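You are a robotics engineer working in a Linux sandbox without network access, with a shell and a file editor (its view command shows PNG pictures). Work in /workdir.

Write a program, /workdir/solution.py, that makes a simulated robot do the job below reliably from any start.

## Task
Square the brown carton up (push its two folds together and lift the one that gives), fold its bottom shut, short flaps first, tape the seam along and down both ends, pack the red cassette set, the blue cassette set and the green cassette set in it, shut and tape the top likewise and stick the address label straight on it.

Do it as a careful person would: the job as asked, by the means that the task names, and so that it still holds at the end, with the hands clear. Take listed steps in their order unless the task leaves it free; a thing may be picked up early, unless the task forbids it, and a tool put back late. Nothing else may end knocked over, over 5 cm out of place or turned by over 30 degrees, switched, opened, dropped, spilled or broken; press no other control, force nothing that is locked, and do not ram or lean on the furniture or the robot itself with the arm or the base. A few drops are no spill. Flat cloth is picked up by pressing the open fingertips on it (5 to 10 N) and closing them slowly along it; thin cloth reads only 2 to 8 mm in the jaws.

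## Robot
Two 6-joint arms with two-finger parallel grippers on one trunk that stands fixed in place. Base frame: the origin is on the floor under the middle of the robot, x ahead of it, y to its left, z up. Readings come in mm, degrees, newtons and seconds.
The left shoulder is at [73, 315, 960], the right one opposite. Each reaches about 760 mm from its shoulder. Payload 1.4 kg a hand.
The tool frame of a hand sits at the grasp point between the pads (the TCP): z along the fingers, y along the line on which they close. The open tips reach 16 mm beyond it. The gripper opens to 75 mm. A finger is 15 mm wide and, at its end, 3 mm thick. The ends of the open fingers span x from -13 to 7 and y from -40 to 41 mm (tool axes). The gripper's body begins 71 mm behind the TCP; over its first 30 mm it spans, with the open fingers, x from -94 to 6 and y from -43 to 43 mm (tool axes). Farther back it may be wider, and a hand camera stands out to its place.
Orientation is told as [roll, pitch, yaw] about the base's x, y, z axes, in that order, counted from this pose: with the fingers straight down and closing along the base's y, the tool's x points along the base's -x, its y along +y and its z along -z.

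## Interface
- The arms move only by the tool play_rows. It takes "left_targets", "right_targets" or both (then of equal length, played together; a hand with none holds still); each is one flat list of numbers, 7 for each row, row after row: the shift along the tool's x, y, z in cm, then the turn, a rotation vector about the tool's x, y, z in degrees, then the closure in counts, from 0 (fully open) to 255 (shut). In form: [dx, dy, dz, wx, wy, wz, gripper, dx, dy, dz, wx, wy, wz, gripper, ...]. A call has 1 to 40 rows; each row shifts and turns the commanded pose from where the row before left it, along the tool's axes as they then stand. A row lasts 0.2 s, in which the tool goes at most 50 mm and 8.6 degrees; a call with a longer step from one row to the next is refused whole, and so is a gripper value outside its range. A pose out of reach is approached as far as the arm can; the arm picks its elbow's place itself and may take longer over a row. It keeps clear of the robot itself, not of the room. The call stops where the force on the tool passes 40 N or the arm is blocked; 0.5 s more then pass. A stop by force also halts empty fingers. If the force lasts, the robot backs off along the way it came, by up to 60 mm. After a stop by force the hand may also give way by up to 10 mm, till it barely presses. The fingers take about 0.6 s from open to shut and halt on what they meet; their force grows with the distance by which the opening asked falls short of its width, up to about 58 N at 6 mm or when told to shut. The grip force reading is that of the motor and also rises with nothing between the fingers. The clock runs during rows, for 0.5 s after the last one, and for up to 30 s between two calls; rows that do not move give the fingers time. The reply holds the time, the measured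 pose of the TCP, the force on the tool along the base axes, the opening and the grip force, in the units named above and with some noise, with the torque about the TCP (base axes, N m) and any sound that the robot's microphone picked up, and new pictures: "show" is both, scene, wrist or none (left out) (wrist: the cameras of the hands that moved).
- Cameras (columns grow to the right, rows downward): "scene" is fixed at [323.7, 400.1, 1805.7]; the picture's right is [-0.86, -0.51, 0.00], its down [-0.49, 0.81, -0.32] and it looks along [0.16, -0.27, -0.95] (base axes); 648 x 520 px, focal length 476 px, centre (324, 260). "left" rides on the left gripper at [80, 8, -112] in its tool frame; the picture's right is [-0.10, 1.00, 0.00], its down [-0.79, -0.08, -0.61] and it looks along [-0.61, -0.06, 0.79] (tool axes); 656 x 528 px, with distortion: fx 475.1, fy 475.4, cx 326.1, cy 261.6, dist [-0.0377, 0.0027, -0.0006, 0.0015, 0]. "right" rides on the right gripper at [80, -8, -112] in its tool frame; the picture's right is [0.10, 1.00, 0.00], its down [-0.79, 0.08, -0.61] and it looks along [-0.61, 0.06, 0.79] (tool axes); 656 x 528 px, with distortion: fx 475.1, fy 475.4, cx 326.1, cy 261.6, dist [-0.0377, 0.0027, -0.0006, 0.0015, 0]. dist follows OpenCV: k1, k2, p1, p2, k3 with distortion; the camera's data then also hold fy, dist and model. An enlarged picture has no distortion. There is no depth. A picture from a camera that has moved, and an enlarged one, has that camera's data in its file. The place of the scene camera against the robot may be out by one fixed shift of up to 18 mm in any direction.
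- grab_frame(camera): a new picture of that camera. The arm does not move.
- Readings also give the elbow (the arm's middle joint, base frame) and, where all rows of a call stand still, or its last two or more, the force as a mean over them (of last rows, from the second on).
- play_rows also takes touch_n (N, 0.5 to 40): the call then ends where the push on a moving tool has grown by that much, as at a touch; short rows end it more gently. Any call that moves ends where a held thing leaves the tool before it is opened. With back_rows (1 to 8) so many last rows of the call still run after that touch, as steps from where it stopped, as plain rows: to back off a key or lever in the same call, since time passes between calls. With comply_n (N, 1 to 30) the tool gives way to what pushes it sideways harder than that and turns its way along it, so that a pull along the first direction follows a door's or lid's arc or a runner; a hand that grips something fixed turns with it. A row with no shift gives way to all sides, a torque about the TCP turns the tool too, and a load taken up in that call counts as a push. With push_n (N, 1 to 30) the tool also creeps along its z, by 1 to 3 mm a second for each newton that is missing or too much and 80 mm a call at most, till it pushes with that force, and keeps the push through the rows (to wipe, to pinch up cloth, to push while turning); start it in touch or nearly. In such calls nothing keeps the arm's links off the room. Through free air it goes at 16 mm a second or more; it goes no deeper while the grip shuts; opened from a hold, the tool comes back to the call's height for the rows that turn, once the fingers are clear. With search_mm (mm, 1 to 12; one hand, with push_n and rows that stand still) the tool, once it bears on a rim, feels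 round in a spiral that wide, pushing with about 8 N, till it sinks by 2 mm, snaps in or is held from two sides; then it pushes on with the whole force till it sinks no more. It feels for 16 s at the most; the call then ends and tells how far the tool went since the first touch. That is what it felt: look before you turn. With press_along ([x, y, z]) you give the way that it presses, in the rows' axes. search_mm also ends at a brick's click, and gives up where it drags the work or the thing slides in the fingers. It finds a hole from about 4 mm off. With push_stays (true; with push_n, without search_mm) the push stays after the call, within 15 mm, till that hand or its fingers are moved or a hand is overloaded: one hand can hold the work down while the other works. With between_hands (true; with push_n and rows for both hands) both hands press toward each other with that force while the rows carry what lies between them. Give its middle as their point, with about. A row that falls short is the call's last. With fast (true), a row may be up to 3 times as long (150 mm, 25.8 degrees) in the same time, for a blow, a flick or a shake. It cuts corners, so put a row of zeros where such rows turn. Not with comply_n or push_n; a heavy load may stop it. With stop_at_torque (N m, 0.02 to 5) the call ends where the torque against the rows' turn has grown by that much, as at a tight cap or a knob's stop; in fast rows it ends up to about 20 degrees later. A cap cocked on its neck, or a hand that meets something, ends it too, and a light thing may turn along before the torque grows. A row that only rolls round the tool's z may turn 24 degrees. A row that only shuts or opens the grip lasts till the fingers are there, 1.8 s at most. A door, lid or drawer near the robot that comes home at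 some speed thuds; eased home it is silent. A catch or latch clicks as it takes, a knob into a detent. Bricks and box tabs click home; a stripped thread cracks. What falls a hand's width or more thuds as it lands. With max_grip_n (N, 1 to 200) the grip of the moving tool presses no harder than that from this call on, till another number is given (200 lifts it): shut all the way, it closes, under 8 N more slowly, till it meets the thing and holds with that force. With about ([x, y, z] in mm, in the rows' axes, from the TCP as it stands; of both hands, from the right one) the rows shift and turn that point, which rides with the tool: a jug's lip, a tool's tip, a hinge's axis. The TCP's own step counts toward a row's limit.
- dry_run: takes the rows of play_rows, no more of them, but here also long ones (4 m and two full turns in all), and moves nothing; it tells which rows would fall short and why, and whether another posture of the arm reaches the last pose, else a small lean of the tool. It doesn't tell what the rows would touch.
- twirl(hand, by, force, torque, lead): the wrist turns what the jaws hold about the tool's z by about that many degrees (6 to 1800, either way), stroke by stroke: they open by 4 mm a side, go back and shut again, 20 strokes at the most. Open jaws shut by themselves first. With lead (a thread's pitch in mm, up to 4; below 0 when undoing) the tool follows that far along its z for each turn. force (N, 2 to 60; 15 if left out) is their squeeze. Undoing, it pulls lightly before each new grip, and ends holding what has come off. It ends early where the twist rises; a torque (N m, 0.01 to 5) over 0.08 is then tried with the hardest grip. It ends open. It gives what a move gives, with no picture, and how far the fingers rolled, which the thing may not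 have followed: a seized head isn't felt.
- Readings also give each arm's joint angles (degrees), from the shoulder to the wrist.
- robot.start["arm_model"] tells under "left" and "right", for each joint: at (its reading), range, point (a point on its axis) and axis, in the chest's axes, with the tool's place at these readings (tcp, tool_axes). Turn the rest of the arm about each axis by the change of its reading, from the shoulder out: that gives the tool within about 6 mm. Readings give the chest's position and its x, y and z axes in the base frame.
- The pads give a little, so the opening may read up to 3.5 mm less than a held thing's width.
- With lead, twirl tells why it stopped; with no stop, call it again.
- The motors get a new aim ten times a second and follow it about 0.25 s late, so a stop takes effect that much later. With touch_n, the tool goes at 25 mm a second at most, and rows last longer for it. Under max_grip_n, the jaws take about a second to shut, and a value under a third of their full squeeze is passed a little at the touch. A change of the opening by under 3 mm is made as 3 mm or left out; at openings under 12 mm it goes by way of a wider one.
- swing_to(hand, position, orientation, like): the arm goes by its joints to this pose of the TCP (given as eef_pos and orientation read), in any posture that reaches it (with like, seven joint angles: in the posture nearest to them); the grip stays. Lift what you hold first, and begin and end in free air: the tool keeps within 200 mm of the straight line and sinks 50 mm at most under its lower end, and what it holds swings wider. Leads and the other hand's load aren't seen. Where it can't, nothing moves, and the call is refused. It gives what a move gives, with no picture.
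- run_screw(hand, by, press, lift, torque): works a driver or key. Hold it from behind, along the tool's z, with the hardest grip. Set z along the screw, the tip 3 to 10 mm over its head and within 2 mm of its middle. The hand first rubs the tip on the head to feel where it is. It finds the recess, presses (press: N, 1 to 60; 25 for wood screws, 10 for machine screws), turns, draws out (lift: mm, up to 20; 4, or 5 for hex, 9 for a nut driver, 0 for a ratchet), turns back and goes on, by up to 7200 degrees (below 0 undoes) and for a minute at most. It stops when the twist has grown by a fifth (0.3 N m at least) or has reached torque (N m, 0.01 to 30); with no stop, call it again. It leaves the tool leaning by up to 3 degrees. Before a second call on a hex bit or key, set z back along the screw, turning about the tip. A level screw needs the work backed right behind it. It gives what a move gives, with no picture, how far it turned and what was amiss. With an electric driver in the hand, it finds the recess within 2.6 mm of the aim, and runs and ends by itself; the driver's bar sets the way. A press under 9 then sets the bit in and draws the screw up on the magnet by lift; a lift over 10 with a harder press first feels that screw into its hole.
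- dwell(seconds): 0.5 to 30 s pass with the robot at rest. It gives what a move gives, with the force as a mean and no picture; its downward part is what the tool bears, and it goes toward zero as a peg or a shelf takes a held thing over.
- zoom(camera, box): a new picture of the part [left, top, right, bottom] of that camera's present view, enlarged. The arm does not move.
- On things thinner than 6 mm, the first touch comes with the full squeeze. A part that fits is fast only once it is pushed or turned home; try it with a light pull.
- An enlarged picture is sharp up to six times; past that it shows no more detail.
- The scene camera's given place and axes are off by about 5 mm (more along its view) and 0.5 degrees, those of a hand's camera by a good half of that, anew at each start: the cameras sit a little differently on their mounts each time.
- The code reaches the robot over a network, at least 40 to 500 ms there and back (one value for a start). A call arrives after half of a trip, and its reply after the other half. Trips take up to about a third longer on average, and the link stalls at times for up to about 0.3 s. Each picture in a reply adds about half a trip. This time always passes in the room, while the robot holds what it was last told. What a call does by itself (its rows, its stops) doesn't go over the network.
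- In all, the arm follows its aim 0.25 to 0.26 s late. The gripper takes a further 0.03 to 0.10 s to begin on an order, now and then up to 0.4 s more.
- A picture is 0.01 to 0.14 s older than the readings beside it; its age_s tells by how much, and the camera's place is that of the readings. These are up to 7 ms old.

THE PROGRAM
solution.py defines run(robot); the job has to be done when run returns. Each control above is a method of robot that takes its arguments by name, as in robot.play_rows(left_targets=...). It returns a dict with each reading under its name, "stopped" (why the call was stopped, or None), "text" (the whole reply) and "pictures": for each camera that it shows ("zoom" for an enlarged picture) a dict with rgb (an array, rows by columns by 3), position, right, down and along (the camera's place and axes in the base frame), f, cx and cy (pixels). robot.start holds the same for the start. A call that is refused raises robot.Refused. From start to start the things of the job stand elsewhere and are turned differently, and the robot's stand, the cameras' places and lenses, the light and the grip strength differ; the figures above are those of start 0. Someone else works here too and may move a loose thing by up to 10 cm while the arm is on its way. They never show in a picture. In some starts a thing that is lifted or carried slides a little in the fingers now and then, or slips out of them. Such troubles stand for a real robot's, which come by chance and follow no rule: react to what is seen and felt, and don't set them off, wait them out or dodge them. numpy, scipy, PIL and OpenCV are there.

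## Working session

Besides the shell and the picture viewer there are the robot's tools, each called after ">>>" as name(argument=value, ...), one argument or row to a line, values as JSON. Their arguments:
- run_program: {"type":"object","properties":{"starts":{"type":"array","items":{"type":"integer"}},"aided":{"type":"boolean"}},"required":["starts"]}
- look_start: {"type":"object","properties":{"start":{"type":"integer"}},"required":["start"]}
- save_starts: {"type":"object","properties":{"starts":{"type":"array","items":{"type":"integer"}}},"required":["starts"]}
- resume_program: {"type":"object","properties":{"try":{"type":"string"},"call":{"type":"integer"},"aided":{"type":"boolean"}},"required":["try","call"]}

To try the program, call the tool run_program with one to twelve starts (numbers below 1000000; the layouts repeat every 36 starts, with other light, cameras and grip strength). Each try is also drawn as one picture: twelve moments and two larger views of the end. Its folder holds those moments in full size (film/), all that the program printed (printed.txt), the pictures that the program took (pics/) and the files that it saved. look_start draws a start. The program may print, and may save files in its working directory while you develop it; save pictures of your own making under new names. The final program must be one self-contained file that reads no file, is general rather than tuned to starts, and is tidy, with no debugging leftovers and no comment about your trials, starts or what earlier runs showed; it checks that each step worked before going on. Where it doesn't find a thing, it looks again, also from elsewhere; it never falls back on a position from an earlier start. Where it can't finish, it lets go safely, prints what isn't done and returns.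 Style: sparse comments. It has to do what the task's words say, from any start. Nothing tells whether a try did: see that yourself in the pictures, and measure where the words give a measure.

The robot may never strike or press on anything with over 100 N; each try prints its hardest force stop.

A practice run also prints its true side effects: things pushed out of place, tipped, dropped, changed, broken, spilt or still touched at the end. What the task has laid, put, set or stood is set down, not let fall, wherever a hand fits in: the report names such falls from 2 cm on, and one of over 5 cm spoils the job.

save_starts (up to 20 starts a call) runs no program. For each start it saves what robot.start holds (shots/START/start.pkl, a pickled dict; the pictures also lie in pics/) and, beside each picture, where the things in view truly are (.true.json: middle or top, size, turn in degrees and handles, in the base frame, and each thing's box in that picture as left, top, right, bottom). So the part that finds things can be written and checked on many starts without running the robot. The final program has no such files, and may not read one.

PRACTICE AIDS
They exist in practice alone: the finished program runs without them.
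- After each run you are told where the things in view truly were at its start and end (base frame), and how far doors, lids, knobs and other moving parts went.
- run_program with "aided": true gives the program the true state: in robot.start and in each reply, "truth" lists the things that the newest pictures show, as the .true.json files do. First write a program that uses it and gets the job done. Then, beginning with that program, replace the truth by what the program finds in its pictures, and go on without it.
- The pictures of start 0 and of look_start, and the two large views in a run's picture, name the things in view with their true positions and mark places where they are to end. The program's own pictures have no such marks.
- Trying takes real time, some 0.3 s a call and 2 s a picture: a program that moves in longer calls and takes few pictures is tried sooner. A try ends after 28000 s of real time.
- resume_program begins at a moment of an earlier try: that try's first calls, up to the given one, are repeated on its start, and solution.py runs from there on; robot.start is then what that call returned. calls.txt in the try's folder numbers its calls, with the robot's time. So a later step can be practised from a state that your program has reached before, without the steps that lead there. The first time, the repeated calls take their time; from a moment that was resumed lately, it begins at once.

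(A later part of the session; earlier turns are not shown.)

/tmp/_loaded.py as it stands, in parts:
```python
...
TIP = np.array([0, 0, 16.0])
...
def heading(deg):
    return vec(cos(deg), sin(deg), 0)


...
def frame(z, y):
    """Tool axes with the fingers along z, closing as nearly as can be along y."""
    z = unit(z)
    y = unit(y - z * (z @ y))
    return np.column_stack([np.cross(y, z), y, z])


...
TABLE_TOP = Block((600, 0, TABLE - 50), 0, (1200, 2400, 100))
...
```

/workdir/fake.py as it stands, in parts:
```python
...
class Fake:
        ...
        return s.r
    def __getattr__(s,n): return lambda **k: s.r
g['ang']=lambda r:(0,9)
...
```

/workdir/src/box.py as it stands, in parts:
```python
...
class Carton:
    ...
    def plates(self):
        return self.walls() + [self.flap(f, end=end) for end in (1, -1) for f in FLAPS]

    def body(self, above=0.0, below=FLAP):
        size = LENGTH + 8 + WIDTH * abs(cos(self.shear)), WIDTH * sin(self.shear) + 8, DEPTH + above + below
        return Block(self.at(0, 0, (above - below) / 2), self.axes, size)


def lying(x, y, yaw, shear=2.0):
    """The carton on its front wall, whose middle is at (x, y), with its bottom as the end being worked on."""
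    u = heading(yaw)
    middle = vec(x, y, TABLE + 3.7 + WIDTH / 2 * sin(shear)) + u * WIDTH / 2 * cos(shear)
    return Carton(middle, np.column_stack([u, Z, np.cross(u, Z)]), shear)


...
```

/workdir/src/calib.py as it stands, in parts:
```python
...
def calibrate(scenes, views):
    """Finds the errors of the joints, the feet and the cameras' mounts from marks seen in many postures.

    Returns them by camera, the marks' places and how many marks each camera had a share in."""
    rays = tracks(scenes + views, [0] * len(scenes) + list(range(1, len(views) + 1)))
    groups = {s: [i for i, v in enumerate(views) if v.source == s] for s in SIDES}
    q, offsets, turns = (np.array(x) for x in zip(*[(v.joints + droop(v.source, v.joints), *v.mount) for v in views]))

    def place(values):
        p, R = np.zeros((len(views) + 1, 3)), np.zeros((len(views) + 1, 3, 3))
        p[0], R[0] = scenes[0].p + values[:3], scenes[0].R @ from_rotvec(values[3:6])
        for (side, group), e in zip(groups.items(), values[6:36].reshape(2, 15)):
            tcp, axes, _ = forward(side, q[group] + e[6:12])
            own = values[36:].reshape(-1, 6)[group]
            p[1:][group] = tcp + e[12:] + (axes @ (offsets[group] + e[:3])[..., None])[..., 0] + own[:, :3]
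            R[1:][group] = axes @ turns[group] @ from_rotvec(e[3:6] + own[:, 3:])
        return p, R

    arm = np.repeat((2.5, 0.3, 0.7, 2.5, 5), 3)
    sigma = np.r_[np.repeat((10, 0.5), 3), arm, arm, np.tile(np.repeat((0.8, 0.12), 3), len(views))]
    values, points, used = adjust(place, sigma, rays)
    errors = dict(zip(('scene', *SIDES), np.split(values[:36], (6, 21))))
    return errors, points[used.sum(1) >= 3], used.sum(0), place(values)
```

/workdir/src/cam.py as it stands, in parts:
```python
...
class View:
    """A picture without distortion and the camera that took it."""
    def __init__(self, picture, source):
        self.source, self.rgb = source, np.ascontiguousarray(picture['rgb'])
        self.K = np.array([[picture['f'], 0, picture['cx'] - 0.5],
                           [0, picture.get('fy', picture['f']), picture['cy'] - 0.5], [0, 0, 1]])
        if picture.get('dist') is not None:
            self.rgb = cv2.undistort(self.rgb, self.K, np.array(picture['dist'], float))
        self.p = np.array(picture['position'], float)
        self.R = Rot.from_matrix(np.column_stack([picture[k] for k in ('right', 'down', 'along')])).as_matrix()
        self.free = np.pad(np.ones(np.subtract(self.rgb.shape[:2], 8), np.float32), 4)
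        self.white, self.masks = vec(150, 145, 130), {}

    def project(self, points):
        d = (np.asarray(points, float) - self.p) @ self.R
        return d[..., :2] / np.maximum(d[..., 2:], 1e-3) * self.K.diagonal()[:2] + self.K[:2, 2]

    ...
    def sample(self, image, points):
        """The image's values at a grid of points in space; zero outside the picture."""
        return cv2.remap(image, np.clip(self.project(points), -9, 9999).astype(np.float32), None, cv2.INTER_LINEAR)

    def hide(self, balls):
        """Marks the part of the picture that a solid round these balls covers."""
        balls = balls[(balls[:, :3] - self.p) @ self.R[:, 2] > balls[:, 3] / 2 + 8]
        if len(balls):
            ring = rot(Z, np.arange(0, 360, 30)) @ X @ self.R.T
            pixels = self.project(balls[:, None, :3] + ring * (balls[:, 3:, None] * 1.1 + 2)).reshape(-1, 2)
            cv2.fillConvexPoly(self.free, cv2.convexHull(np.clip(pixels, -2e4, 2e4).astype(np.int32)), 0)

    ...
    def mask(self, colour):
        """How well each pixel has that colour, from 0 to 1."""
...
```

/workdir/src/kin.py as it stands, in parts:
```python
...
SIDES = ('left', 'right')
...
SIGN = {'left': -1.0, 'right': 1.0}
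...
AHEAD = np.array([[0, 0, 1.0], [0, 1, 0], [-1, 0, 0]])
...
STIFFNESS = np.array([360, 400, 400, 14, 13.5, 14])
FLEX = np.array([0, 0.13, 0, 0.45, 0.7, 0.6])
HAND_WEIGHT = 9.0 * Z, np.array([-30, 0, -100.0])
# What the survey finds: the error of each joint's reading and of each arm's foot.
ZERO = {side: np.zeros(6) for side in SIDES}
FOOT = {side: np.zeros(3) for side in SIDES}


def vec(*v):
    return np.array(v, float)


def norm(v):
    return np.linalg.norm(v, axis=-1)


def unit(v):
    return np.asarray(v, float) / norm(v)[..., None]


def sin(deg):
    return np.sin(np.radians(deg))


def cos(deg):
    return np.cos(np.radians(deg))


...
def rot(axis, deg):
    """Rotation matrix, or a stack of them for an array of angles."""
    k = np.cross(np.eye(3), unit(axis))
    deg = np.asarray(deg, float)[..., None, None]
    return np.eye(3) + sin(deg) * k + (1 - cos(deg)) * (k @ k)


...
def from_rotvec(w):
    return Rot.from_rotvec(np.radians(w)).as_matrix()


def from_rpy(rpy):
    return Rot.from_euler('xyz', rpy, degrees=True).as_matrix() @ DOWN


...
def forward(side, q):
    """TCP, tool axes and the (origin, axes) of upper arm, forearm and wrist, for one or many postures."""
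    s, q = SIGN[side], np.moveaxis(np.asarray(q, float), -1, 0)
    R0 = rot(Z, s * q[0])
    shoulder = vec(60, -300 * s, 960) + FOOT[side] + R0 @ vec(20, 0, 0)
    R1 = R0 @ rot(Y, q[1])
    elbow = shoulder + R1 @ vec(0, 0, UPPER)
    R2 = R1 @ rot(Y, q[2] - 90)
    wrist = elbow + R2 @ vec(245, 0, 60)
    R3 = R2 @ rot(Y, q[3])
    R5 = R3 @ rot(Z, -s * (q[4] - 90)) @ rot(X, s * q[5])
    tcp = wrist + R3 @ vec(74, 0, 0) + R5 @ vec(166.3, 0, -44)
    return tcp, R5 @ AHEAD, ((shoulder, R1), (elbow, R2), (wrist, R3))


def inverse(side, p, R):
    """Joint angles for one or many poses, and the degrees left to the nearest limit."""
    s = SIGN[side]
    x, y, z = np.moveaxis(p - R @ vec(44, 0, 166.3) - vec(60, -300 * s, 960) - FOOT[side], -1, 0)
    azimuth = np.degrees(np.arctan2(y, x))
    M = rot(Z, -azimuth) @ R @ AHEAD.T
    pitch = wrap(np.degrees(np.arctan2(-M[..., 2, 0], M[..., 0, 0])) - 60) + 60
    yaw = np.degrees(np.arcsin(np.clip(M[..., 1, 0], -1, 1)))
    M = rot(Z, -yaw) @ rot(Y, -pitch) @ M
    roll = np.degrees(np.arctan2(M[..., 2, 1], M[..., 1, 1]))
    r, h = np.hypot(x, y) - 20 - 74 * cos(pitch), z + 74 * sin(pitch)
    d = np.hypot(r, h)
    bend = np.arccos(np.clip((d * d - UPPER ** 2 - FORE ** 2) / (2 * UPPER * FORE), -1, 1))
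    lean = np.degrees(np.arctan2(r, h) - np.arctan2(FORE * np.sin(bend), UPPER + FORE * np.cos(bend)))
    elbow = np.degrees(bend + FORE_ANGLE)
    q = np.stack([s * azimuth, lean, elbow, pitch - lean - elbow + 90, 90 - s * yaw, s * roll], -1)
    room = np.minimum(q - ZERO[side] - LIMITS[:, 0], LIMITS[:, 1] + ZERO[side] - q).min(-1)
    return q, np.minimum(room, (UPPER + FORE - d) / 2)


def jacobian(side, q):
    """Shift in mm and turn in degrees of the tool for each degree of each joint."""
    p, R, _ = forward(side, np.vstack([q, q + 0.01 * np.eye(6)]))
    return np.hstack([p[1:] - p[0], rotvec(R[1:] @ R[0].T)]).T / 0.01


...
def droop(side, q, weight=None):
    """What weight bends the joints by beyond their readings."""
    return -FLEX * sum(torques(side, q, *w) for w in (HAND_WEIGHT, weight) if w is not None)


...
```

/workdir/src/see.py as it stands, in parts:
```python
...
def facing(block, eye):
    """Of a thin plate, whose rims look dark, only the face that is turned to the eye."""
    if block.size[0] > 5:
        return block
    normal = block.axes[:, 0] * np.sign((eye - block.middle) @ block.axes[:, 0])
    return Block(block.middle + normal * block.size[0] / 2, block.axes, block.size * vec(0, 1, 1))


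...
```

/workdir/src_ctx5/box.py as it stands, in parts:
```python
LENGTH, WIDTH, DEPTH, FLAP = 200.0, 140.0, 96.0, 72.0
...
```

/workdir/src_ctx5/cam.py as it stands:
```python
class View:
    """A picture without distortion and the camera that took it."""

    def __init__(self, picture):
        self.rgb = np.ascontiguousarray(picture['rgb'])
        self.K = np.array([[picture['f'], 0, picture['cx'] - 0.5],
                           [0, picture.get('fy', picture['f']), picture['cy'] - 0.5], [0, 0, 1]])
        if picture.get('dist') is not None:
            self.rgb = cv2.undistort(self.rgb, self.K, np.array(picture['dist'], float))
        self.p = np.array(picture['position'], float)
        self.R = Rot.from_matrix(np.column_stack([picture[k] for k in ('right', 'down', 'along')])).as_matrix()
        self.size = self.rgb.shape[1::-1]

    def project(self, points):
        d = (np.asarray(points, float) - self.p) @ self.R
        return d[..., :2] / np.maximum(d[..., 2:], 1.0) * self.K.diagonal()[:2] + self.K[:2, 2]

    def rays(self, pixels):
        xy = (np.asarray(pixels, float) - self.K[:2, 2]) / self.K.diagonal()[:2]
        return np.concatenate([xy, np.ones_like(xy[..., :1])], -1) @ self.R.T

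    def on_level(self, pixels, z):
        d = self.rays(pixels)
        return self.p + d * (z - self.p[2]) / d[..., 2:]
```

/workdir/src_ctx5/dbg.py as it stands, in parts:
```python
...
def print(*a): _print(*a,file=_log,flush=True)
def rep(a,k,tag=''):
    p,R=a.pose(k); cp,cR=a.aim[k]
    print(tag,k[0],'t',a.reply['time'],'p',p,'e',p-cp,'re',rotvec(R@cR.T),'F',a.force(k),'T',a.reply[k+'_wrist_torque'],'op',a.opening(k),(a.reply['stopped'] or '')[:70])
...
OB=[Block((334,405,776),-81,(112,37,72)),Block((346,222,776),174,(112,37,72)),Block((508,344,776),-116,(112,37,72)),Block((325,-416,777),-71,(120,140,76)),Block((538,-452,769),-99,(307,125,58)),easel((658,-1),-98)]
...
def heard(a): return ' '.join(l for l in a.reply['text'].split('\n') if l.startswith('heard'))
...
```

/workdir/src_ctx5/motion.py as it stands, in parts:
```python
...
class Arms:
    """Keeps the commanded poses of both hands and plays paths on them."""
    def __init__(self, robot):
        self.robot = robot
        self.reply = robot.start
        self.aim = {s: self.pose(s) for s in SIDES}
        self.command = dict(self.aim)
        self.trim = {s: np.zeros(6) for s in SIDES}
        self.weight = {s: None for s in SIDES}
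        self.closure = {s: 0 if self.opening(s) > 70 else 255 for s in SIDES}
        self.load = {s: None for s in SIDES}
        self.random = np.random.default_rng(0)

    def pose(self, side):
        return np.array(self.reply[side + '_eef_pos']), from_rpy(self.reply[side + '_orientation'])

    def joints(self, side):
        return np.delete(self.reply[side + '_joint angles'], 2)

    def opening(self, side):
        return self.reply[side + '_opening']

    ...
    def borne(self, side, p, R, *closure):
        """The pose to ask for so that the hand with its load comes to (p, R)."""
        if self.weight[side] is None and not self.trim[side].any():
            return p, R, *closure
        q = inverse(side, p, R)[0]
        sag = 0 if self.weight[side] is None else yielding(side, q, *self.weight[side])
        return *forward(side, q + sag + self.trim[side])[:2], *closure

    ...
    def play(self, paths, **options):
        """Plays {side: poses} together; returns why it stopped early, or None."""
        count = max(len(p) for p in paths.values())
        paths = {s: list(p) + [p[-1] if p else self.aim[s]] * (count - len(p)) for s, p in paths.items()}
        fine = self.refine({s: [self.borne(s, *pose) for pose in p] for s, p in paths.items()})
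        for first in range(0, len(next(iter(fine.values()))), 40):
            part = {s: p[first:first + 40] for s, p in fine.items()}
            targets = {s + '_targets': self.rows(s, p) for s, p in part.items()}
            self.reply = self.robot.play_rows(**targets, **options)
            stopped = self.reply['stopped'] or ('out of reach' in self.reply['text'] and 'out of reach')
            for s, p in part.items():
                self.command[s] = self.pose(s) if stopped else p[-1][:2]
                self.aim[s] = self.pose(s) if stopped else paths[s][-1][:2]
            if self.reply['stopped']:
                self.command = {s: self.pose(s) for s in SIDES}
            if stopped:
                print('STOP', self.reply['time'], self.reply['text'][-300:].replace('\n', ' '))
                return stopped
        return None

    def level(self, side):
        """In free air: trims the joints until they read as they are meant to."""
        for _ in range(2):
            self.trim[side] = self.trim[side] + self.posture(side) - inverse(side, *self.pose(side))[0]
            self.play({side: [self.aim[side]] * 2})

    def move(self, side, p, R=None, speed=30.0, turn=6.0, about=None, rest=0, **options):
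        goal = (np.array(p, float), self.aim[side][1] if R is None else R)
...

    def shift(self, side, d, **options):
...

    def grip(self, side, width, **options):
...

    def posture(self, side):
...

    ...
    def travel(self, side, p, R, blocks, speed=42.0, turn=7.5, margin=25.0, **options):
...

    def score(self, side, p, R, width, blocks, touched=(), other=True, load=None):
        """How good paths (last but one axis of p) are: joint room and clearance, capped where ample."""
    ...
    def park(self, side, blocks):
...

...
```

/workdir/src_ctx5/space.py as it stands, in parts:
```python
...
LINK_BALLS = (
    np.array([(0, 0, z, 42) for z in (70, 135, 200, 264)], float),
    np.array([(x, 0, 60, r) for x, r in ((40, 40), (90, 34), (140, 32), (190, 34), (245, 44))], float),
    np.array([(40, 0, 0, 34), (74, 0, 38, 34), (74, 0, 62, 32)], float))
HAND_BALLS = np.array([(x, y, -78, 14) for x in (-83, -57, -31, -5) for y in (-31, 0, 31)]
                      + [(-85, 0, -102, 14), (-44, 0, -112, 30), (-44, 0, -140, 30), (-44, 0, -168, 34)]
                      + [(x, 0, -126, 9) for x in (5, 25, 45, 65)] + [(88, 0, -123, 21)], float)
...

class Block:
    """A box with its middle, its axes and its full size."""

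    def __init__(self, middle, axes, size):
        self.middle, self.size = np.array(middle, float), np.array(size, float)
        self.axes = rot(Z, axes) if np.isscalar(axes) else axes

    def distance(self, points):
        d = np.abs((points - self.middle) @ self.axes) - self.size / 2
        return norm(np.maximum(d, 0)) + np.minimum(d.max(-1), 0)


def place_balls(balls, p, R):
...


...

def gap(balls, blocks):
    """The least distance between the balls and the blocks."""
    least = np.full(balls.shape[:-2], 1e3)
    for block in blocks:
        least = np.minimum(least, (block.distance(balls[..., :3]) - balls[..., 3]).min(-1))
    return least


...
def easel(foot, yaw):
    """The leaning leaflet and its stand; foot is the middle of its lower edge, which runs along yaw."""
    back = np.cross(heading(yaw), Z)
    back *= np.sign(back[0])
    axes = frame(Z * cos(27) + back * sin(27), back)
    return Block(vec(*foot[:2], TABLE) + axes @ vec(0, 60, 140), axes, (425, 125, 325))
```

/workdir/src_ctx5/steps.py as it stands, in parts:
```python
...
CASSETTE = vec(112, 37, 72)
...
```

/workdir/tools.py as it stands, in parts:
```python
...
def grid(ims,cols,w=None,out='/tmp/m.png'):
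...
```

```bash
cd /workdir; python3 - <<'EOF'
s=open('src/kin.py').read()
s=s.replace("FLEX = np.array([0, 0.13, 0, 0.45, 0.7, 0.6])","FLEX = np.array([0, 0.12, 0, 0.42, 0.7, 0.5])")
s=s.replace("""# What the survey finds: the error of each joint's reading and of each arm's foot.
ZERO = {side: np.zeros(6) for side in SIDES}
FOOT = {side: np.zeros(3) for side in SIDES}
""","""READ_FOOT = {side: np.array([60, -300 * SIGN[side], 960]) for side in SIDES}
FOOT_AXES = Rot.from_euler('y', -0.55, degrees=True).as_matrix()
# The survey corrects these: where each arm's foot truly is, and the error of each joint's reading.
FOOT = dict(READ_FOOT)
ZERO = {side: np.zeros(6) for side in SIDES}
""")
s=s.replace("    R0 = rot(Z, s * q[0])\n    shoulder = vec(60, -300 * s, 960) + FOOT[side] + R0","    R0 = FOOT_AXES @ rot(Z, s * q[0])\n    shoulder = FOOT[side] + R0")
s=s.replace("np.moveaxis(p - R @ vec(44, 0, 166.3) - vec(60, -300 * s, 960) - FOOT[side], -1, 0)","np.moveaxis((p - R @ vec(44, 0, 166.3) - FOOT[side]) @ FOOT_AXES, -1, 0)")
s=s.replace("M = rot(Z, -azimuth) @ R @ AHEAD.T","M = rot(Z, -azimuth) @ FOOT_AXES.T @ R @ AHEAD.T")
s=s.replace('''def jacobian(''','''def read_joints(side, p, R):
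    """The joints' readings that go with a pose as the robot tells it."""
    return inverse(side, FOOT[side] + FOOT_AXES @ (p - READ_FOOT[side]), FOOT_AXES @ R)[0]


def read_pose(side, q):
    """The pose that the robot tells for these readings of its joints."""
    p, R, _ = forward(side, q)
    return READ_FOOT[side] + (p - FOOT[side]) @ FOOT_AXES, FOOT_AXES.T @ R


def jacobian(''')
open('src/kin.py','w').write(s)

s=open('src/motion.py').read()
s=s.replace("""        self.aim = {s: self.pose(s) for s in SIDES}
        self.command = dict(self.aim)
        self.trim = {s: np.zeros(6) for s in SIDES}
        self.weight = {s: None for s in SIDES}
""","""        self.trim = {s: np.zeros(6) for s in SIDES}
        self.weight = {s: None for s in SIDES}
        self.aim = {s: self.pose(s) for s in SIDES}
        self.command = {s: self.told(s) for s in SIDES}
""")
s=s.replace("""    def pose(self, side):
        return np.array(self.reply[side + '_eef_pos']), from_rpy(self.reply[side + '_orientation'])

    def joints(self, side):
        return np.delete(self.reply[side + '_joint angles'], 2)
""","""    def told(self, side):
        return np.array(self.reply[side + '_eef_pos']), from_rpy(self.reply[side + '_orientation'])

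    def joints(self, side):
        \"\"\"The true angles of the joints.\"\"\"
        q = read_joints(side, *self.told(side)) + ZERO[side]
        return q + droop(side, q, self.weight[side])

    def pose(self, side):
        return forward(side, self.joints(side))[:2]
""")
s=s.replace("""        if self.weight[side] is None and not self.trim[side].any():
            return p, R, *closure
""","")
s=s.replace("return *forward(side, q + sag + self.trim[side])[:2], *closure","return *read_pose(side, q - droop(side, q, self.weight[side]) - ZERO[side] + sag + self.trim[side]), *closure")
s=s.replace("self.command[s] = self.pose(s) if stopped else p[-1][:2]","self.command[s] = self.told(s) if stopped else p[-1][:2]")
s=s.replace("self.command = {s: self.pose(s) for s in SIDES}\n            if stopped","self.command = {s: self.told(s) for s in SIDES}\n            if stopped")
s=s.replace("self.posture(side) - inverse(side, *self.pose(side))[0]","self.posture(side) - self.joints(side)")
open('src/motion.py','w').write(s)

s=open('src/space.py').read()
s=s.replace('''def gap(balls''','''def arm_solids(side, q, width, load=None):
    """Groups of balls whose hulls cover the arm, for what it hides from a camera."""
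    p, R, links = forward(side, q)
    finger = FINGER_HULL + vec(0, width / 2, 0, 0)
    hand = [HAND_BALLS[:13], HAND_BALLS[13:16], HAND_BALLS[16:], finger, finger * vec(1, -1, 1, 1)] + ([] if load is None else [load])
    return [place_balls(b, *link) for b, link in zip(LINK_BALLS, links)] + [place_balls(b, p, R) for b in hand]


def gap(balls''')
s=s.replace("\n\nclass Block","\nFINGER_HULL = np.array([(6, 1.5, 14, 1), (-5, 1.5, 14, 1)] + [(x, y, -70, 1) for x in (6, -94) for y in (0, 22)], float)\n\n\nclass Block",1).replace("float)\n\nFINGER_HULL","float)\nFINGER_HULL")
s=s.replace("cos(27) + back * sin(27)","cos(30) + back * sin(30)")
open('src/space.py','w').write(s)

s=open('src/calib.py').read()
s=s.replace("""    q, offsets, turns = (np.array(x) for x in zip(*[(v.joints + droop(v.source, v.joints), *v.mount) for v in views]))
""","""    q, offsets, turns = (np.array(x) for x in zip(*[(v.joints, *v.mount) for v in views]))
""")
s=s.replace("arm = np.repeat((2.5, 0.3, 0.7, 2.5, 5), 3)","arm = np.repeat((2.5, 0.3, 0.5, 2.5, 5), 3)")
open('src/calib.py','w').write(s)
EOF
cat > src/eyes.py <<'EOF'
def looking(side, eye, target, roll=0.0):
    """The hand's pose for which its camera at eye has the target above the fingers in its picture."""
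    s, along = -SIGN[side], unit(target - eye)
    down = rot(along, roll) @ unit(Z - along * along[2] + 1e-6 * X)
    camera = np.column_stack([np.cross(down, along), down, along]) @ rot(X, -12)
    mount = np.column_stack([vec(-0.1 * s, 1, 0), vec(-0.79, -0.08 * s, -0.61), vec(-0.61, -0.06 * s, 0.79)])
    R = Rot.from_matrix(camera @ mount.T).as_matrix()
    return eye - R @ vec(80, 8 * s, -112), R


class Eyes:
    """Takes pictures and puts their cameras where they truly are."""

    def __init__(self, arms):
        self.a, self.robot = arms, arms.robot
        self.error = {source: np.zeros(6) for source in ('scene', *SIDES)}
        self.white = dict.fromkeys(self.error, vec(150, 145, 130))
        self.whole = self.view('scene', self.robot.start['pictures'].get('scene') or self.grab('scene'))

    def grab(self, source):
        self.a.reply = self.robot.grab_frame(camera=source)
        return self.a.reply['pictures'][source]

    def view(self, source, picture):
        view, a = View(picture, source), self.a
        p, R = (np.zeros(3), np.eye(3)) if source == 'scene' else a.told(source)
        view.mount = (view.p - p) @ R, R.T @ view.R
        view.arms = {s: (a.joints(s) - ZERO[s], a.opening(s), a.load[s]) for s in SIDES}
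        return self.place(view)

    def place(self, view):
        error, source = self.error[view.source], view.source
        p, R = (np.zeros(3), np.eye(3)) if source == 'scene' else forward(source, view.arms[source][0] + ZERO[source])[:2]
        view.p, view.R = p + R @ (view.mount[0] + error[:3]), R @ view.mount[1] @ from_rotvec(error[3:])
        view.reset(self.white[source])
        for side, (q, width, load) in view.arms.items():
            for i, balls in enumerate(arm_solids(side, q + ZERO[side], width, load)):
                if side != source or i not in (1, 2, 4, 5):
                    view.hide(balls)
        return view

    def hand(self, side):
        return self.view(side, self.grab(side))

    def scene(self, middle=None, size=420.0):
        """The fixed camera's picture, enlarged round middle."""
        if middle is None:
            return self.view('scene', self.grab('scene'))
        whole = self.whole
        full = vec(*whole.rgb.shape[1::-1])
        half = full / 2 * np.clip(size * whole.K[0, 0] / norm(middle - whole.p) / full[1], 1 / 6, 0.99)
        centre = np.clip(whole.project(middle), half, full - half)
        self.a.reply = self.robot.zoom(camera='scene', box=[int(v) for v in (*(centre - half), *(centre + half))])
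        return self.view('scene', self.a.reply['pictures']['zoom'])
EOF
python3 - <<'EOF'
s=open('/workdir/src/cam.py').read()
s=s.replace("""        self.free = np.pad(np.ones(np.subtract(self.rgb.shape[:2], 8), np.float32), 4)
        self.white, self.masks = vec(150, 145, 130), {}
""","""
    def reset(self, white):
        self.free = np.pad(np.ones(np.subtract(self.rgb.shape[:2], 8), np.float32), 4)
        self.white, self.masks = white, {}
""")
open('/workdir/src/cam.py','w').write(s)
s=open('/workdir/src/calib.py').read()
s=s.replace("[(v.joints, *v.mount) for v in views]","[(v.arms[v.source][0], *v.mount) for v in views]")
s=s.replace("p[0], R[0] = scenes[0].p + values[:3], scenes[0].R @ from_rotvec(values[3:6])","p[0], R[0] = scenes[0].mount[0] + values[:3], scenes[0].mount[1] @ from_rotvec(values[3:6])")
open('/workdir/src/calib.py','w').write(s)
EOF
cat > c11.py <<'EOF'
from tools import *
G=load('kin','space','cam','calib','box','see','motion','eyes'); globals().update(G)
np.set_printoptions(precision=2,suppress=True,linewidth=200)
for st in(13,2,7,24):
    for s in SIDES: FOOT[s]=READ_FOOT[s]*1.; ZERO[s]=np.zeros(6)
    d=pickle.load(open(f'runs/053_start{st}/cal.pkl','rb')); V=[]
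    E=Eyes.__new__(Eyes); E.error={s:np.zeros(6) for s in('scene',*SIDES)}; E.white=dict.fromkeys(E.error,vec(150,145,130))
    for n,p,h,_ in d:
        v=View(p,n); v.arms={}; v.mount=v.p,v.R
        if h is not None: q=read_joints(n,*h); v.arms={n:(q+droop(n,q),75,None)}; v.mount=(v.p-h[0])@h[1],h[1].T@v.R
        V.append(E.place(v))
    e,P,n,_=calibrate(V[:10],V[10:])
    for s in e: E.error[s]=e[s][:6]
    for s in SIDES: ZERO[s]=e[s][6:12]; FOOT[s]=FOOT[s]+e[s][12:]
    for v in V: E.place(v)
    for src in E.error:
        pts=GROUND[36:90:3,70:250:3]; c=np.concatenate([v.sample(v.rgb,pts)[v.sample(v.free,pts)>.9] for v in V if v.source==src]).astype(float)
        E.white[src]=np.median(c[c.min(1)>0.6*np.percentile(c.min(1),85)],0)
    for v in V: E.place(v)
    T={t['name']+str(t.get('centre')):t for x in d for t in x[3]}.values(); D=[]
    print(st,e['scene'],e['left'][6:],e['right'][6:])
    for t in T:
        if t['name'] in('brown carton','cassette set'):
            g=vec(*t['centre'][:2],t['yaw'],0)
            if t['name']=='brown carton': shape=lambda x:(lambda c:c.but(middle=c.middle+Z*x[3]).plates())(lying(*x[:3])); col='card'
            else:
                shape=lambda x:[Block(vec(x[0],x[1],776+x[3]),x[2],CASSETTE)]
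                col=max(('red','green','blue'),key=lambda c:sum(v.sample(v.mask(c),np.array([[t['centre']]])).sum() for v in V))
            x,s,n=fit(shape,g,(8,8,2,6),V[10:],col,spacing=12); print('  ',col,g[:3],x-g,round(s,2),n); D.append(x-g)
    D=np.mean(D,0)[[0,1,3]]
    for s in SIDES: FOOT[s]=FOOT[s]-D
    E.error['scene'][:3]-=D
    pickle.dump((FOOT,ZERO,E.error,E.white),open(f'cal{st}.pkl','wb'))
EOF
python3 c11.py; cat res.py mk.sh
```

```text
13 [-11.65  -1.13   9.2   -0.22   0.27   0.4 ] [-0.04 -0.12  0.26  1.89 -1.87 -0.86  0.26 -0.11 -3.69] [ 0.2  -0.17  0.82  2.69  0.89 -0.63  2.29 -0.17  0.84]
   card [487.  71. -88.] [-10.77  -4.03  -0.27  -2.41] 0.94 19440
   red [334. 405. -81.] [-7.58 -4.72 -0.2  -6.06] 0.83 1152
   blue [346. 212. 174.] [-9.88 -3.07 -0.   -1.17] 0.81 2880
   green [ 508.  344. -116.] [-9.66 -4.73  0.22 -2.56] 0.89 2988
2 [ 9.8  -9.72  5.48  0.16 -0.11 -0.74] [ 0.19 -0.13 -0.18  0.46  1.    3.25  8.45 -0.26 -1.88] [  0.42  -0.53   0.37  -5.29   1.58   2.29 -10.91   2.69   0.48]
   card [332.  62. -83.] [ 6.85  0.05 -0.27  1.14] 0.92 7764
   red [ 292.  254. -165.] [ 7.97 -0.98  0.77 -0.28] 0.88 2184
   blue [414. 362.  10.] [ 7.49 -0.81 -0.27 -1.31] 0.73 2100
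   green [ 336.  498. -124.] [ 5.42  0.12  1.05 -3.29] 0.73 540
7 [ 5.96 11.02  3.18  0.13 -0.23 -0.24] [-0.17 -0.33  0.28 -0.77 -1.24  0.15  3.71 -3.14 -3.69] [-0.04  0.1   0.07 -3.07  1.02 -0.62 -5.26  0.36  2.79]
   red [532. 156.  -6.] [ 6.21 -4.93 -0.38 -1.79] 0.91 6672
   blue [ 611.  258. -171.] [ 5.48 -5.02 -0.24 -2.13] 0.8 4764
   green [ 463.  408. -111.] [ 5.97 -5.78  0.46 -6.19] 0.82 1884
   card [530. -49. -97.] [ 4.78 -5.7   0.26 -1.93] 0.92 18288
24 [-7.04 -2.77  6.37 -0.51  0.06  0.5 ] [ 0.04  0.09 -0.05  0.75 -1.17 -0.46 -6.41 -0.48  0.7 ] [-0.47 -0.17  0.44  4.86  0.18 -1.85  8.14  1.17 -2.33]
   card [349. 130. -71.] [-11.41  -2.25  -0.9    1.7 ] 0.97 10308
   red [541. 336. 108.] [-8.9  -4.16 -0.63  0.33] 0.96 3516
   blue [379. 317. -24.] [-10.03  -3.46   0.13   1.42] 0.8 2172
   green [406. 455.  62.] [-9.06 -2.84  0.85 -1.64] 0.74 960
# res.py RUN CALL : writes src/res.py with the Arms state at that call
import sys,glob,pickle
d=glob.glob('/workdir/runs/'+sys.argv[1]+'*')[0]; calls={int(l.split()[0]):float(l.split()[1]) for l in open(d+'/calls.txt') if l[0].isdigit()}
n=int(sys.argv[2]) if len(sys.argv)>2 else max(calls); rec=pickle.load(open(d+'/rec.pkl','rb'))
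r=[r for r in rec if r['t']<=calls[n]+0.35][-1]; print(d,'call',n,calls[n],'rec',r['t'])
open('/workdir/src/res.py','w').write('RES=%r\n'%pickle.dumps(r))
#!/bin/bash
cd /workdir; for f in "$@"; do cat src/$f.py; echo; echo; done > solution.py; python3 -m py_compile solution.py
```

```bash
cd /workdir
python3 - <<'EOF'
from tools import *
d=pickle.load(open('runs/053_start13/cal.pkl','rb'))
d2=pickle.load(open('runs/053_start24/cal.pkl','rb'))
G=load('kin','space','cam')
ims=[]
for i in (46,52,53,45,47,50): ims.append(d[i][1]['rgb'][::-1,::-1])
grid(ims,3)
EOF
```

```text
(no output)
```

View /tmp/m.png

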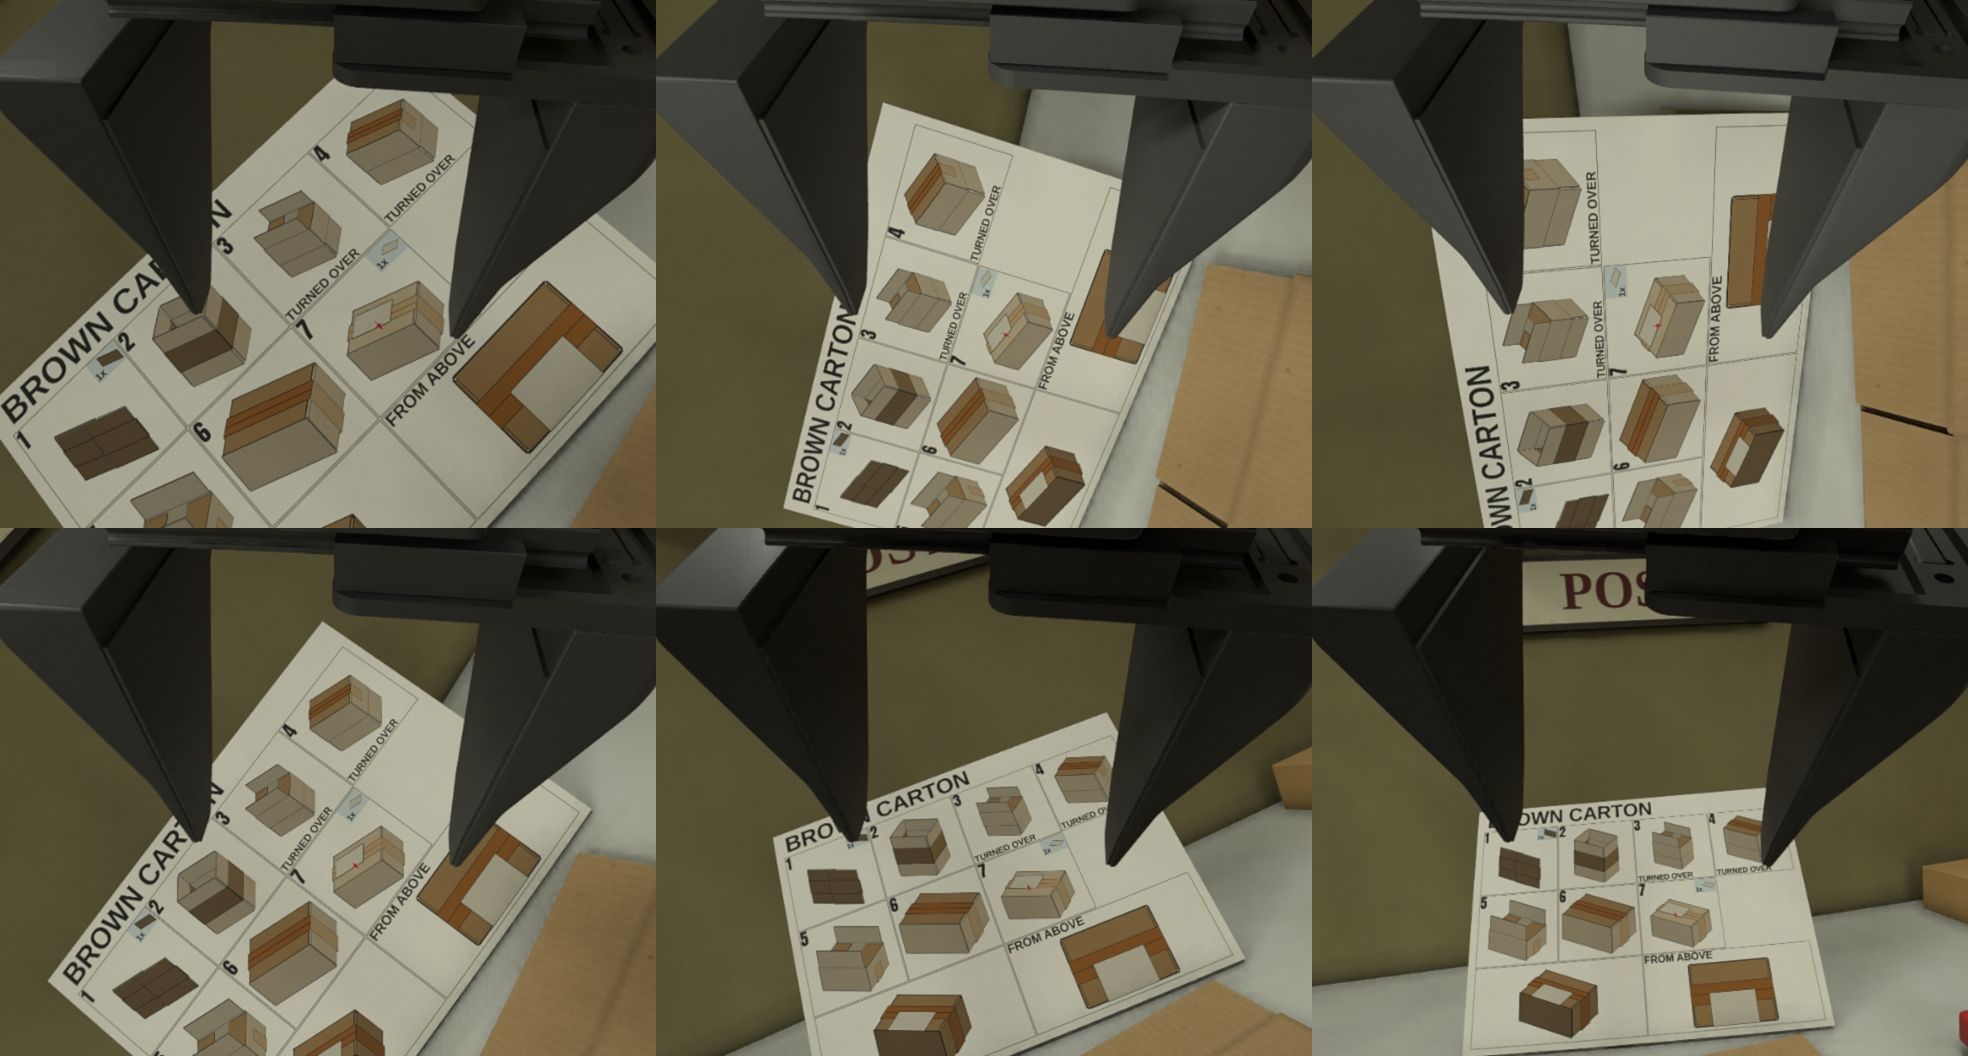

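```bash
cd /workdir; cat lay.py | head -20; cat > lays.py <<'EOF'
import json,glob,pickle
import numpy as np
def layouts():
    L={}
    for s in range(36):
        T={}
        fs=glob.glob(f'/workdir/shots/{s}/pics/*.true.json')+glob.glob(f'/workdir/shots/{s+36}/pics/*.true.json')+glob.glob(f'/workdir/shots/{s+72}/pics/*.true.json')
        for f in fs:
            for t in json.load(open(f))['things']:
                if 'centre' in t and 'yaw' in t: T[t['name']+(str(t['centre']) if 'cass' in t['name'] else '')]=(*t['centre'][:2],t['yaw'])
        L[s]=dict(carton=T.get('brown carton'),feeder=T.get('label feeder'),label=T.get('address label'),gun=T.get('red tape gun'),leaf=T.get('leaflet'),cas=[v for k,v in T.items() if 'cass' in k])
    return L
if __name__=='__main__':
    for s,l in layouts().items(): print(s,[k for k,v in l.items() if v is None],end='; ')
EOF
python3 lays.py; ls runs | head -8; ls runs/053_start2; head -c 600 runs/053_start2/printed.txt
```

```text
import json,glob,numpy as np,cv2,pickle
from PIL import Image
def layout(s):
    T={}
    for f in glob.glob(f'shots/{s}/pics/*.true.json'):
        for t in json.load(open(f))['things']:
            if 'centre' in t and 'size' in t: T[(t['name'],tuple(t['centre']))]=t
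    return list(T.values())
if __name__=='__main__':
  S=0.24; ims=[]
  for s in range(36):
    im=np.full((200,320,3),255,np.uint8)
    px=lambda p:(int(160-p[1]*S),int(200-(p[0]-130)*S))
    def rect(c,yaw,sz,col,th=1):
        u=np.array([np.cos(np.radians(yaw)),np.sin(np.radians(yaw))]); v=np.array([-u[1],u[0]])
        cv2.polylines(im,[np.array([px(np.array(c[:2])+u*a*sz[0]/2+v*b*sz[1]/2) for a,b in((1,1),(1,-1),(-1,-1),(-1,1))])],True,col,th,cv2.LINE_AA)
    for x in (200,400,600,800): cv2.line(im,px((x,700)),px((x,-700)),(225,225,225))
    for y in (-300,0,300): cv2.line(im,px((100,y)),px((1000,y)),(225,225,225))
    for t in layout(s):
        n=t['name']
0 ['gun', 'leaf']; 1 ['gun', 'leaf']; 2 ['feeder', 'gun', 'leaf']; 3 ['gun', 'leaf']; 4 ['leaf']; 5 ['gun', 'leaf']; 6 ['gun', 'leaf']; 7 ['carton', 'gun', 'leaf']; 8 ['feeder', 'gun', 'leaf']; 9 ['gun', 'leaf']; 10 ['gun', 'leaf']; 11 ['leaf']; 12 ['gun', 'leaf']; 13 ['gun', 'leaf']; 14 ['gun', 'leaf']; 15 ['leaf']; 16 ['gun', 'leaf']; 17 ['gun', 'leaf']; 18 ['gun', 'leaf']; 19 ['leaf']; 20 ['gun', 'leaf']; 21 ['gun', 'leaf']; 22 ['carton', 'leaf']; 23 ['leaf']; 24 ['gun', 'leaf']; 25 ['gun', 'leaf']; 26 ['leaf']; 27 ['feeder', 'gun', 'leaf']; 28 ['label', 'gun']; 29 ['leaf']; 30 ['leaf']; 31 ['gun', 'leaf']; 32 ['leaf']; 33 ['leaf']; 34 ['leaf']; 35 ['gun', 'leaf']; 003_start4
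004_start4
005_start4
006_start4
007_start16
008_start25
009_start29
010_start25
cal.pkl
calls.txt
film
film.png
log.txt
pics
printed.txt
rec.pkl
solution.py
```

```bash
cd /workdir; cat > l1.py <<'EOF'
from tools import *
from lays import layouts
G=load('kin','space','motion','box'); globals().update(G)
np.set_printoptions(precision=0,suppress=True,linewidth=200)
a=Arms.__new__(Arms)
L=layouts(); L[28]['label']=(285,-341,-76)
for s,l in L.items():
    x,y,yaw=l['label']; u=heading(yaw); v=np.cross(Z,u); c=vec(x,y,815)
    feeder=Block(c+v*30-Z*38,yaw,(120,110,74)); out=[]
    for side in SIDES:
        for bend in(0,15,30,45,60):
            P=[];Rs=[];K=[]
            for phi in range(-110,111,10):
              for tw in(0,):
                for flip in(1,-1):
                    d=v*cos(phi)+u*sin(phi); R=rot(u,-bend)@frame(d,Z*flip)
                    tip=c-v*(42 if abs(phi)<60 else 47)-u*np.clip(phi/2,-22,22); p=tip-R@TIP
                    P.append([p-R[:,2]*30,p,p+Z*25]);Rs.append([R]*3);K.append((phi,flip))
            sc=a.score(side,np.array(P),np.array(Rs),20,[TABLE_TOP],[feeder],other=False); i=sc.argmax()
            if sc[i]>2: out.append(f'{side[0]}{bend}:{K[i][0]}{"+-"[K[i][1]<0]}({sc[i]:.0f})')
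    t=c-v*57; print(s,t[:2],int(yaw),int(np.hypot(t[0]-60,t[1]+300)),' '.join(out))
EOF
python3 l1.py
```

```text
0 [ 398. -280.] -90 338 l0:30-(12) l15:50-(15) l30:30+(15) l45:40+(15) l60:40+(15) r15:-40+(14) r30:-50+(15) r45:-50+(15) r60:-40+(15)
1 [ 383. -566.] -78 418 r15:0+(15) r30:-20+(15) r45:-20+(15) r60:-10+(15)
2 [ 227. -302.] -77 167 r45:-50+(5) r60:-50+(14)
3 [ 302. -335.] -75 244 l0:100+(6) l15:100+(4) l45:40+(4) l60:50+(15) r30:-50+(8) r45:-40+(15) r60:-40+(15)
4 [ 313. -403.] -102 273 l0:80+(15) l15:70+(15) l30:70+(15) l45:60+(15) l60:70+(14) r15:60-(7) r30:60-(14) r45:-50+(15) r60:-40+(15)
5 [ 306. -191.] -101 269 l0:90-(2) l15:80-(3) l30:60-(8) l45:40+(15) l60:10+(15) r45:0-(15) r60:-10-(15)
6 [ 321. -136.] -112 308 l0:80-(3) l15:70-(8) l30:40-(15) l45:0+(15) l60:-10+(15) r30:30-(3) r45:0-(15) r60:-30-(15)
7 [ 366. -368.] -112 313 l0:30-(15) l15:30-(15) l30:40+(15) l45:60+(15) l60:70+(6) r15:30-(13) r30:20-(15) r45:-50+(15) r60:-40+(15)
8 [ 287. -275.] -114 228 l0:100+(11) l15:60-(14) l30:70+(15) l45:40+(15) l60:30+(15) r30:50-(2) r45:30-(15) r60:0-(15)
9 [ 292. -265.] -87 234 l0:90-(2) l15:90-(2) l45:20+(4) l60:30+(15) r15:-70-(3) r45:-50+(15) r60:-40+(15)
10 [ 398. -280.] -90 338 l0:30-(12) l15:50-(15) l30:30+(15) l45:40+(15) l60:40+(15) r15:-40+(14) r30:-50+(15) r45:-50+(15) r60:-40+(15)
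11 [ 340. -280.] -88 280 l0:80-(6) l15:70-(10) l30:80+(12) l45:30+(15) l60:40+(15) r15:-60+(4) r30:-50+(15) r45:-50+(15) r60:-40+(15)
12 [ 234. -365.] -99 185 l0:100+(11) l15:100+(11) r45:50-(4) r60:50-(14)
13 [ 251. -443.] -71 238 r30:-30+(8) r45:-30+(15) r60:-30+(15)
14 [ 404. -252.] -101 347 l0:90+(14) l15:30-(15) l30:20+(15) l45:20+(15) l60:40+(15) r15:20-(15) r30:-50+(15) r45:-50+(15) r60:-40+(15)
15 [ 298. -230.] -90 248 l45:50+(8) l60:20+(15) r45:-50+(15) r60:-40+(15)
16 [ 335. -357.] -61 280 l0:110+(6) l15:110+(8) l60:60+(14) r15:-30+(8) r30:-30+(15) r45:-30+(15) r60:-30+(15)
17 [ 398. -230.] -90 345 l0:100+(8) l15:40-(15) l30:20+(15) l45:20+(15) l60:30+(15) r15:30-(14) r30:-50+(15) r45:-50+(15) r60:-40+(15)
18 [ 367. -435.] -75 335 l15:60-(2) l30:90+(3) l45:80+(2) r15:-20+(13) r30:-30+(15) r45:-30+(15) r60:-30+(15)
19 [ 313. -343.] -95 256 l0:90+(14) l15:80+(15) l30:80+(15) l45:40+(15) l60:50+(15) r30:60-(7) r45:-50+(15) r60:-40+(15)
20 [ 333. -280.] -98 273 l0:100+(11) l15:60-(14) l30:70+(15) l45:30+(15) l60:30+(15) r15:50-(5) r30:50-(15) r45:-50+(15) r60:-40+(15)
21 [ 321. -368.] -91 269 l0:90+(15) l15:90+(15) l30:80+(15) l45:50+(15) l60:60+(15) r30:60-(6) r45:-50+(15) r60:-40+(15)
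22 [ 298. -330.] -90 239 l0:100+(11) l15:90+(9) l30:90+(7) l45:50+(8) l60:40+(15) r45:-50+(15) r60:-40+(15)
23 [ 341. -306.] -90 281 l0:100+(11) l15:70-(11) l30:80+(15) l45:40+(15) l60:40+(15) r15:60-(4) r30:60-(14) r45:-50+(15) r60:-40+(15)
24 [ 304. -271.] -92 245 l0:110+(6) l15:80-(6) l30:80+(6) l45:50+(14) l60:30+(15) r45:-50+(15) r60:-40+(15)
25 [ 329. -274.] -113 269 l0:90+(14) l15:50-(15) l30:50+(15) l45:20+(15) l60:30+(15) r15:40-(5) r30:40-(15) r45:0-(15) r60:-40+(15)
26 [ 280. -251.] -87 225 l60:30+(15) r45:-50+(13) r60:-40+(15)
27 [ 218. -197.] -106 188 r60:40-(9)
28 [ 230. -355.] -76 178 r45:-50+(7) r60:-40+(15)
29 [ 239. -280.] -102 180 l0:110+(6) l15:90-(2) l60:70+(5) r45:50-(7) r60:40-(15)
30 [ 221. -266.] -93 164 r60:60-(3)
31 [ 227. -248.] -112 175 l0:110+(6) l15:80-(4) l45:80+(7) l60:70+(9) r45:40-(10) r60:40-(15)
32 [ 248. -280.] -90 189 r45:-50+(3) r60:-50+(14)
33 [ 195. -211.] -83 162 
34 [ 308. -303.] -63 248 l60:50+(15) r15:-40+(2) r30:-40+(15) r45:-40+(15) r60:-40+(15)
35 [ 271. -302.] -94 211 l0:110+(6) l15:90-(2) l30:90+(4) l60:40+(15) r45:50-(10) r60:-40+(15)
```

```bash
cd /workdir; cat >> src/dbg.py <<'EOF'
def dev(robot,st=13):
    F,Zr,er,wh=pickle.load(open(f'/workdir/cal{st}.pkl','rb')); FOOT.update(F); ZERO.update(Zr)
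    a=Arms(robot); e=Eyes(a); e.error,e.white=er,wh; e.place(e.whole); return a,e
SEEN=[]
def keep(v,tag=''):
    v.tag=tag; v.truth=_A[0].reply.get('truth'); SEEN.append({k:x for k,x in vars(v).items() if k not in('masks','free')})
    if _A[0].robot.__class__.__name__!='Fake': pickle.dump(SEEN,open('seen.pkl','wb'))
    return v
_A=[None]; _init0=Arms.__init__
def _init(self,robot): _A[0]=self; _init0(self,robot)
Arms.__init__=_init
def peek(a,e,s,T,B,azs=range(-180,180,20),els=(25,35,50),ds=(220,300),rolls=(0,)):
    K=list(itertools.product(azs,els,ds,rolls)); P=[looking(s,T-d*(heading(az)*cos(el)-Z*sin(el)),T,r) for az,el,d,r in K]
    p,R=np.array([x[0] for x in P]),np.array([x[1] for x in P]); sc=a.score(s,p[:,None],R[:,None],a.width(s),B)
    i=np.argmax(np.minimum(sc,8)-np.arange(len(K))*1e-3); print('peek',K[i],sc[i]); a.travel(s,p[i],R[i],B); return keep(e.hand(s))
def lab(a): return [(t['centre'],t['yaw'],t['tilt'],t['size']) for t in a.reply.get('truth',[]) if t['name']=='address label']
EOF
sed -i 's/^    def __getattr__(s,n): return lambda \*\*k: s.r/    def zoom(s,**k): return {**s.r,"pictures":{"zoom":s.start["pictures"]["scene"]}}\n    def __getattr__(s,n): return lambda **k: s.r/' fake.py
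cat > src/x8.py <<'EOF'
def run(robot):
    a,e=dev(robot); flat=lying(487,71,-88).body(FLAP,FLAP); B=OB+[flat,TABLE_TOP]
    u=heading(-71); v=np.cross(Z,u); c=vec(305,-424,815); feeder=Block(c+v*30-Z*38,-71,(120,110,74)); O=[b for b in B if b is not OB[3]]
    a.park('left',B); a.grip('left',75)
    peek(a,e,'right',c-v*45,B,azs=(-71,-50,-90,-30),els=(35,50,65),ds=(200,260))
    a.park('right',B)
    R=rot(u,-60)@frame(v*cos(-15)+u*sin(-15),Z); up=R[:,1]*np.sign(R[2,1])
    far=c-v*36+Z*2.5
    at=lambda w:far-up*w/2-R@TIP
    a.closure['right']=int(255*(1-32/75))
    print(a.score('right',np.array([[at(32)+Z*40,at(32),at(0)]]),np.array([[R]*3]),32,O,[feeder]))
    a.travel('right',at(32)+Z*45,R,B); a.level('right')
    peek(a,e,'left',c-v*45,B,azs=(-71,-80,-90),els=(15,25,35),ds=(230,300,380))
    a.move('right',at(32),speed=8); keep(e.hand('left')); keep(e.hand('right')); rep(a,'right'); print(lab(a))
    for w in(20,10,0):
        a.play({'right':[(at(w),R,int(255*(1-w/75)))]*2},max_grip_n=25); keep(e.hand('left')); rep(a,'right'); print(lab(a),heard(a))
    keep(e.hand('right'))
    for d in(Z*10,Z*15,Z*20+v*5,Z*25+v*20,Z*30+v*30,Z*40):
        a.shift('right',d,speed=6); keep(e.hand('left')); rep(a,'right'); print(lab(a),heard(a))
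    keep(e.hand('right')); keep(e.scene(c+Z*70,300))
EOF
cat > mk2.sh <<'EOF'
#!/bin/bash
cd /workdir; ./mk.sh kin space cam calib box see motion eyes steps shut tape dbg "$@"
EOF
chmod +x mk2.sh; sed -i '/^CASSETTE = vec/d' src/steps.py; ./mk2.sh x8 && python3 fake.py 13 && cat log.txt
```

```text
peek (-71, 35, 200, 0) 15.0
[15.]
peek (-71, 25, 380, 0) 15.0
[]
[] 
[] 
[] 
[] 
[] 
[] 
[] 
[] 
[] 
```

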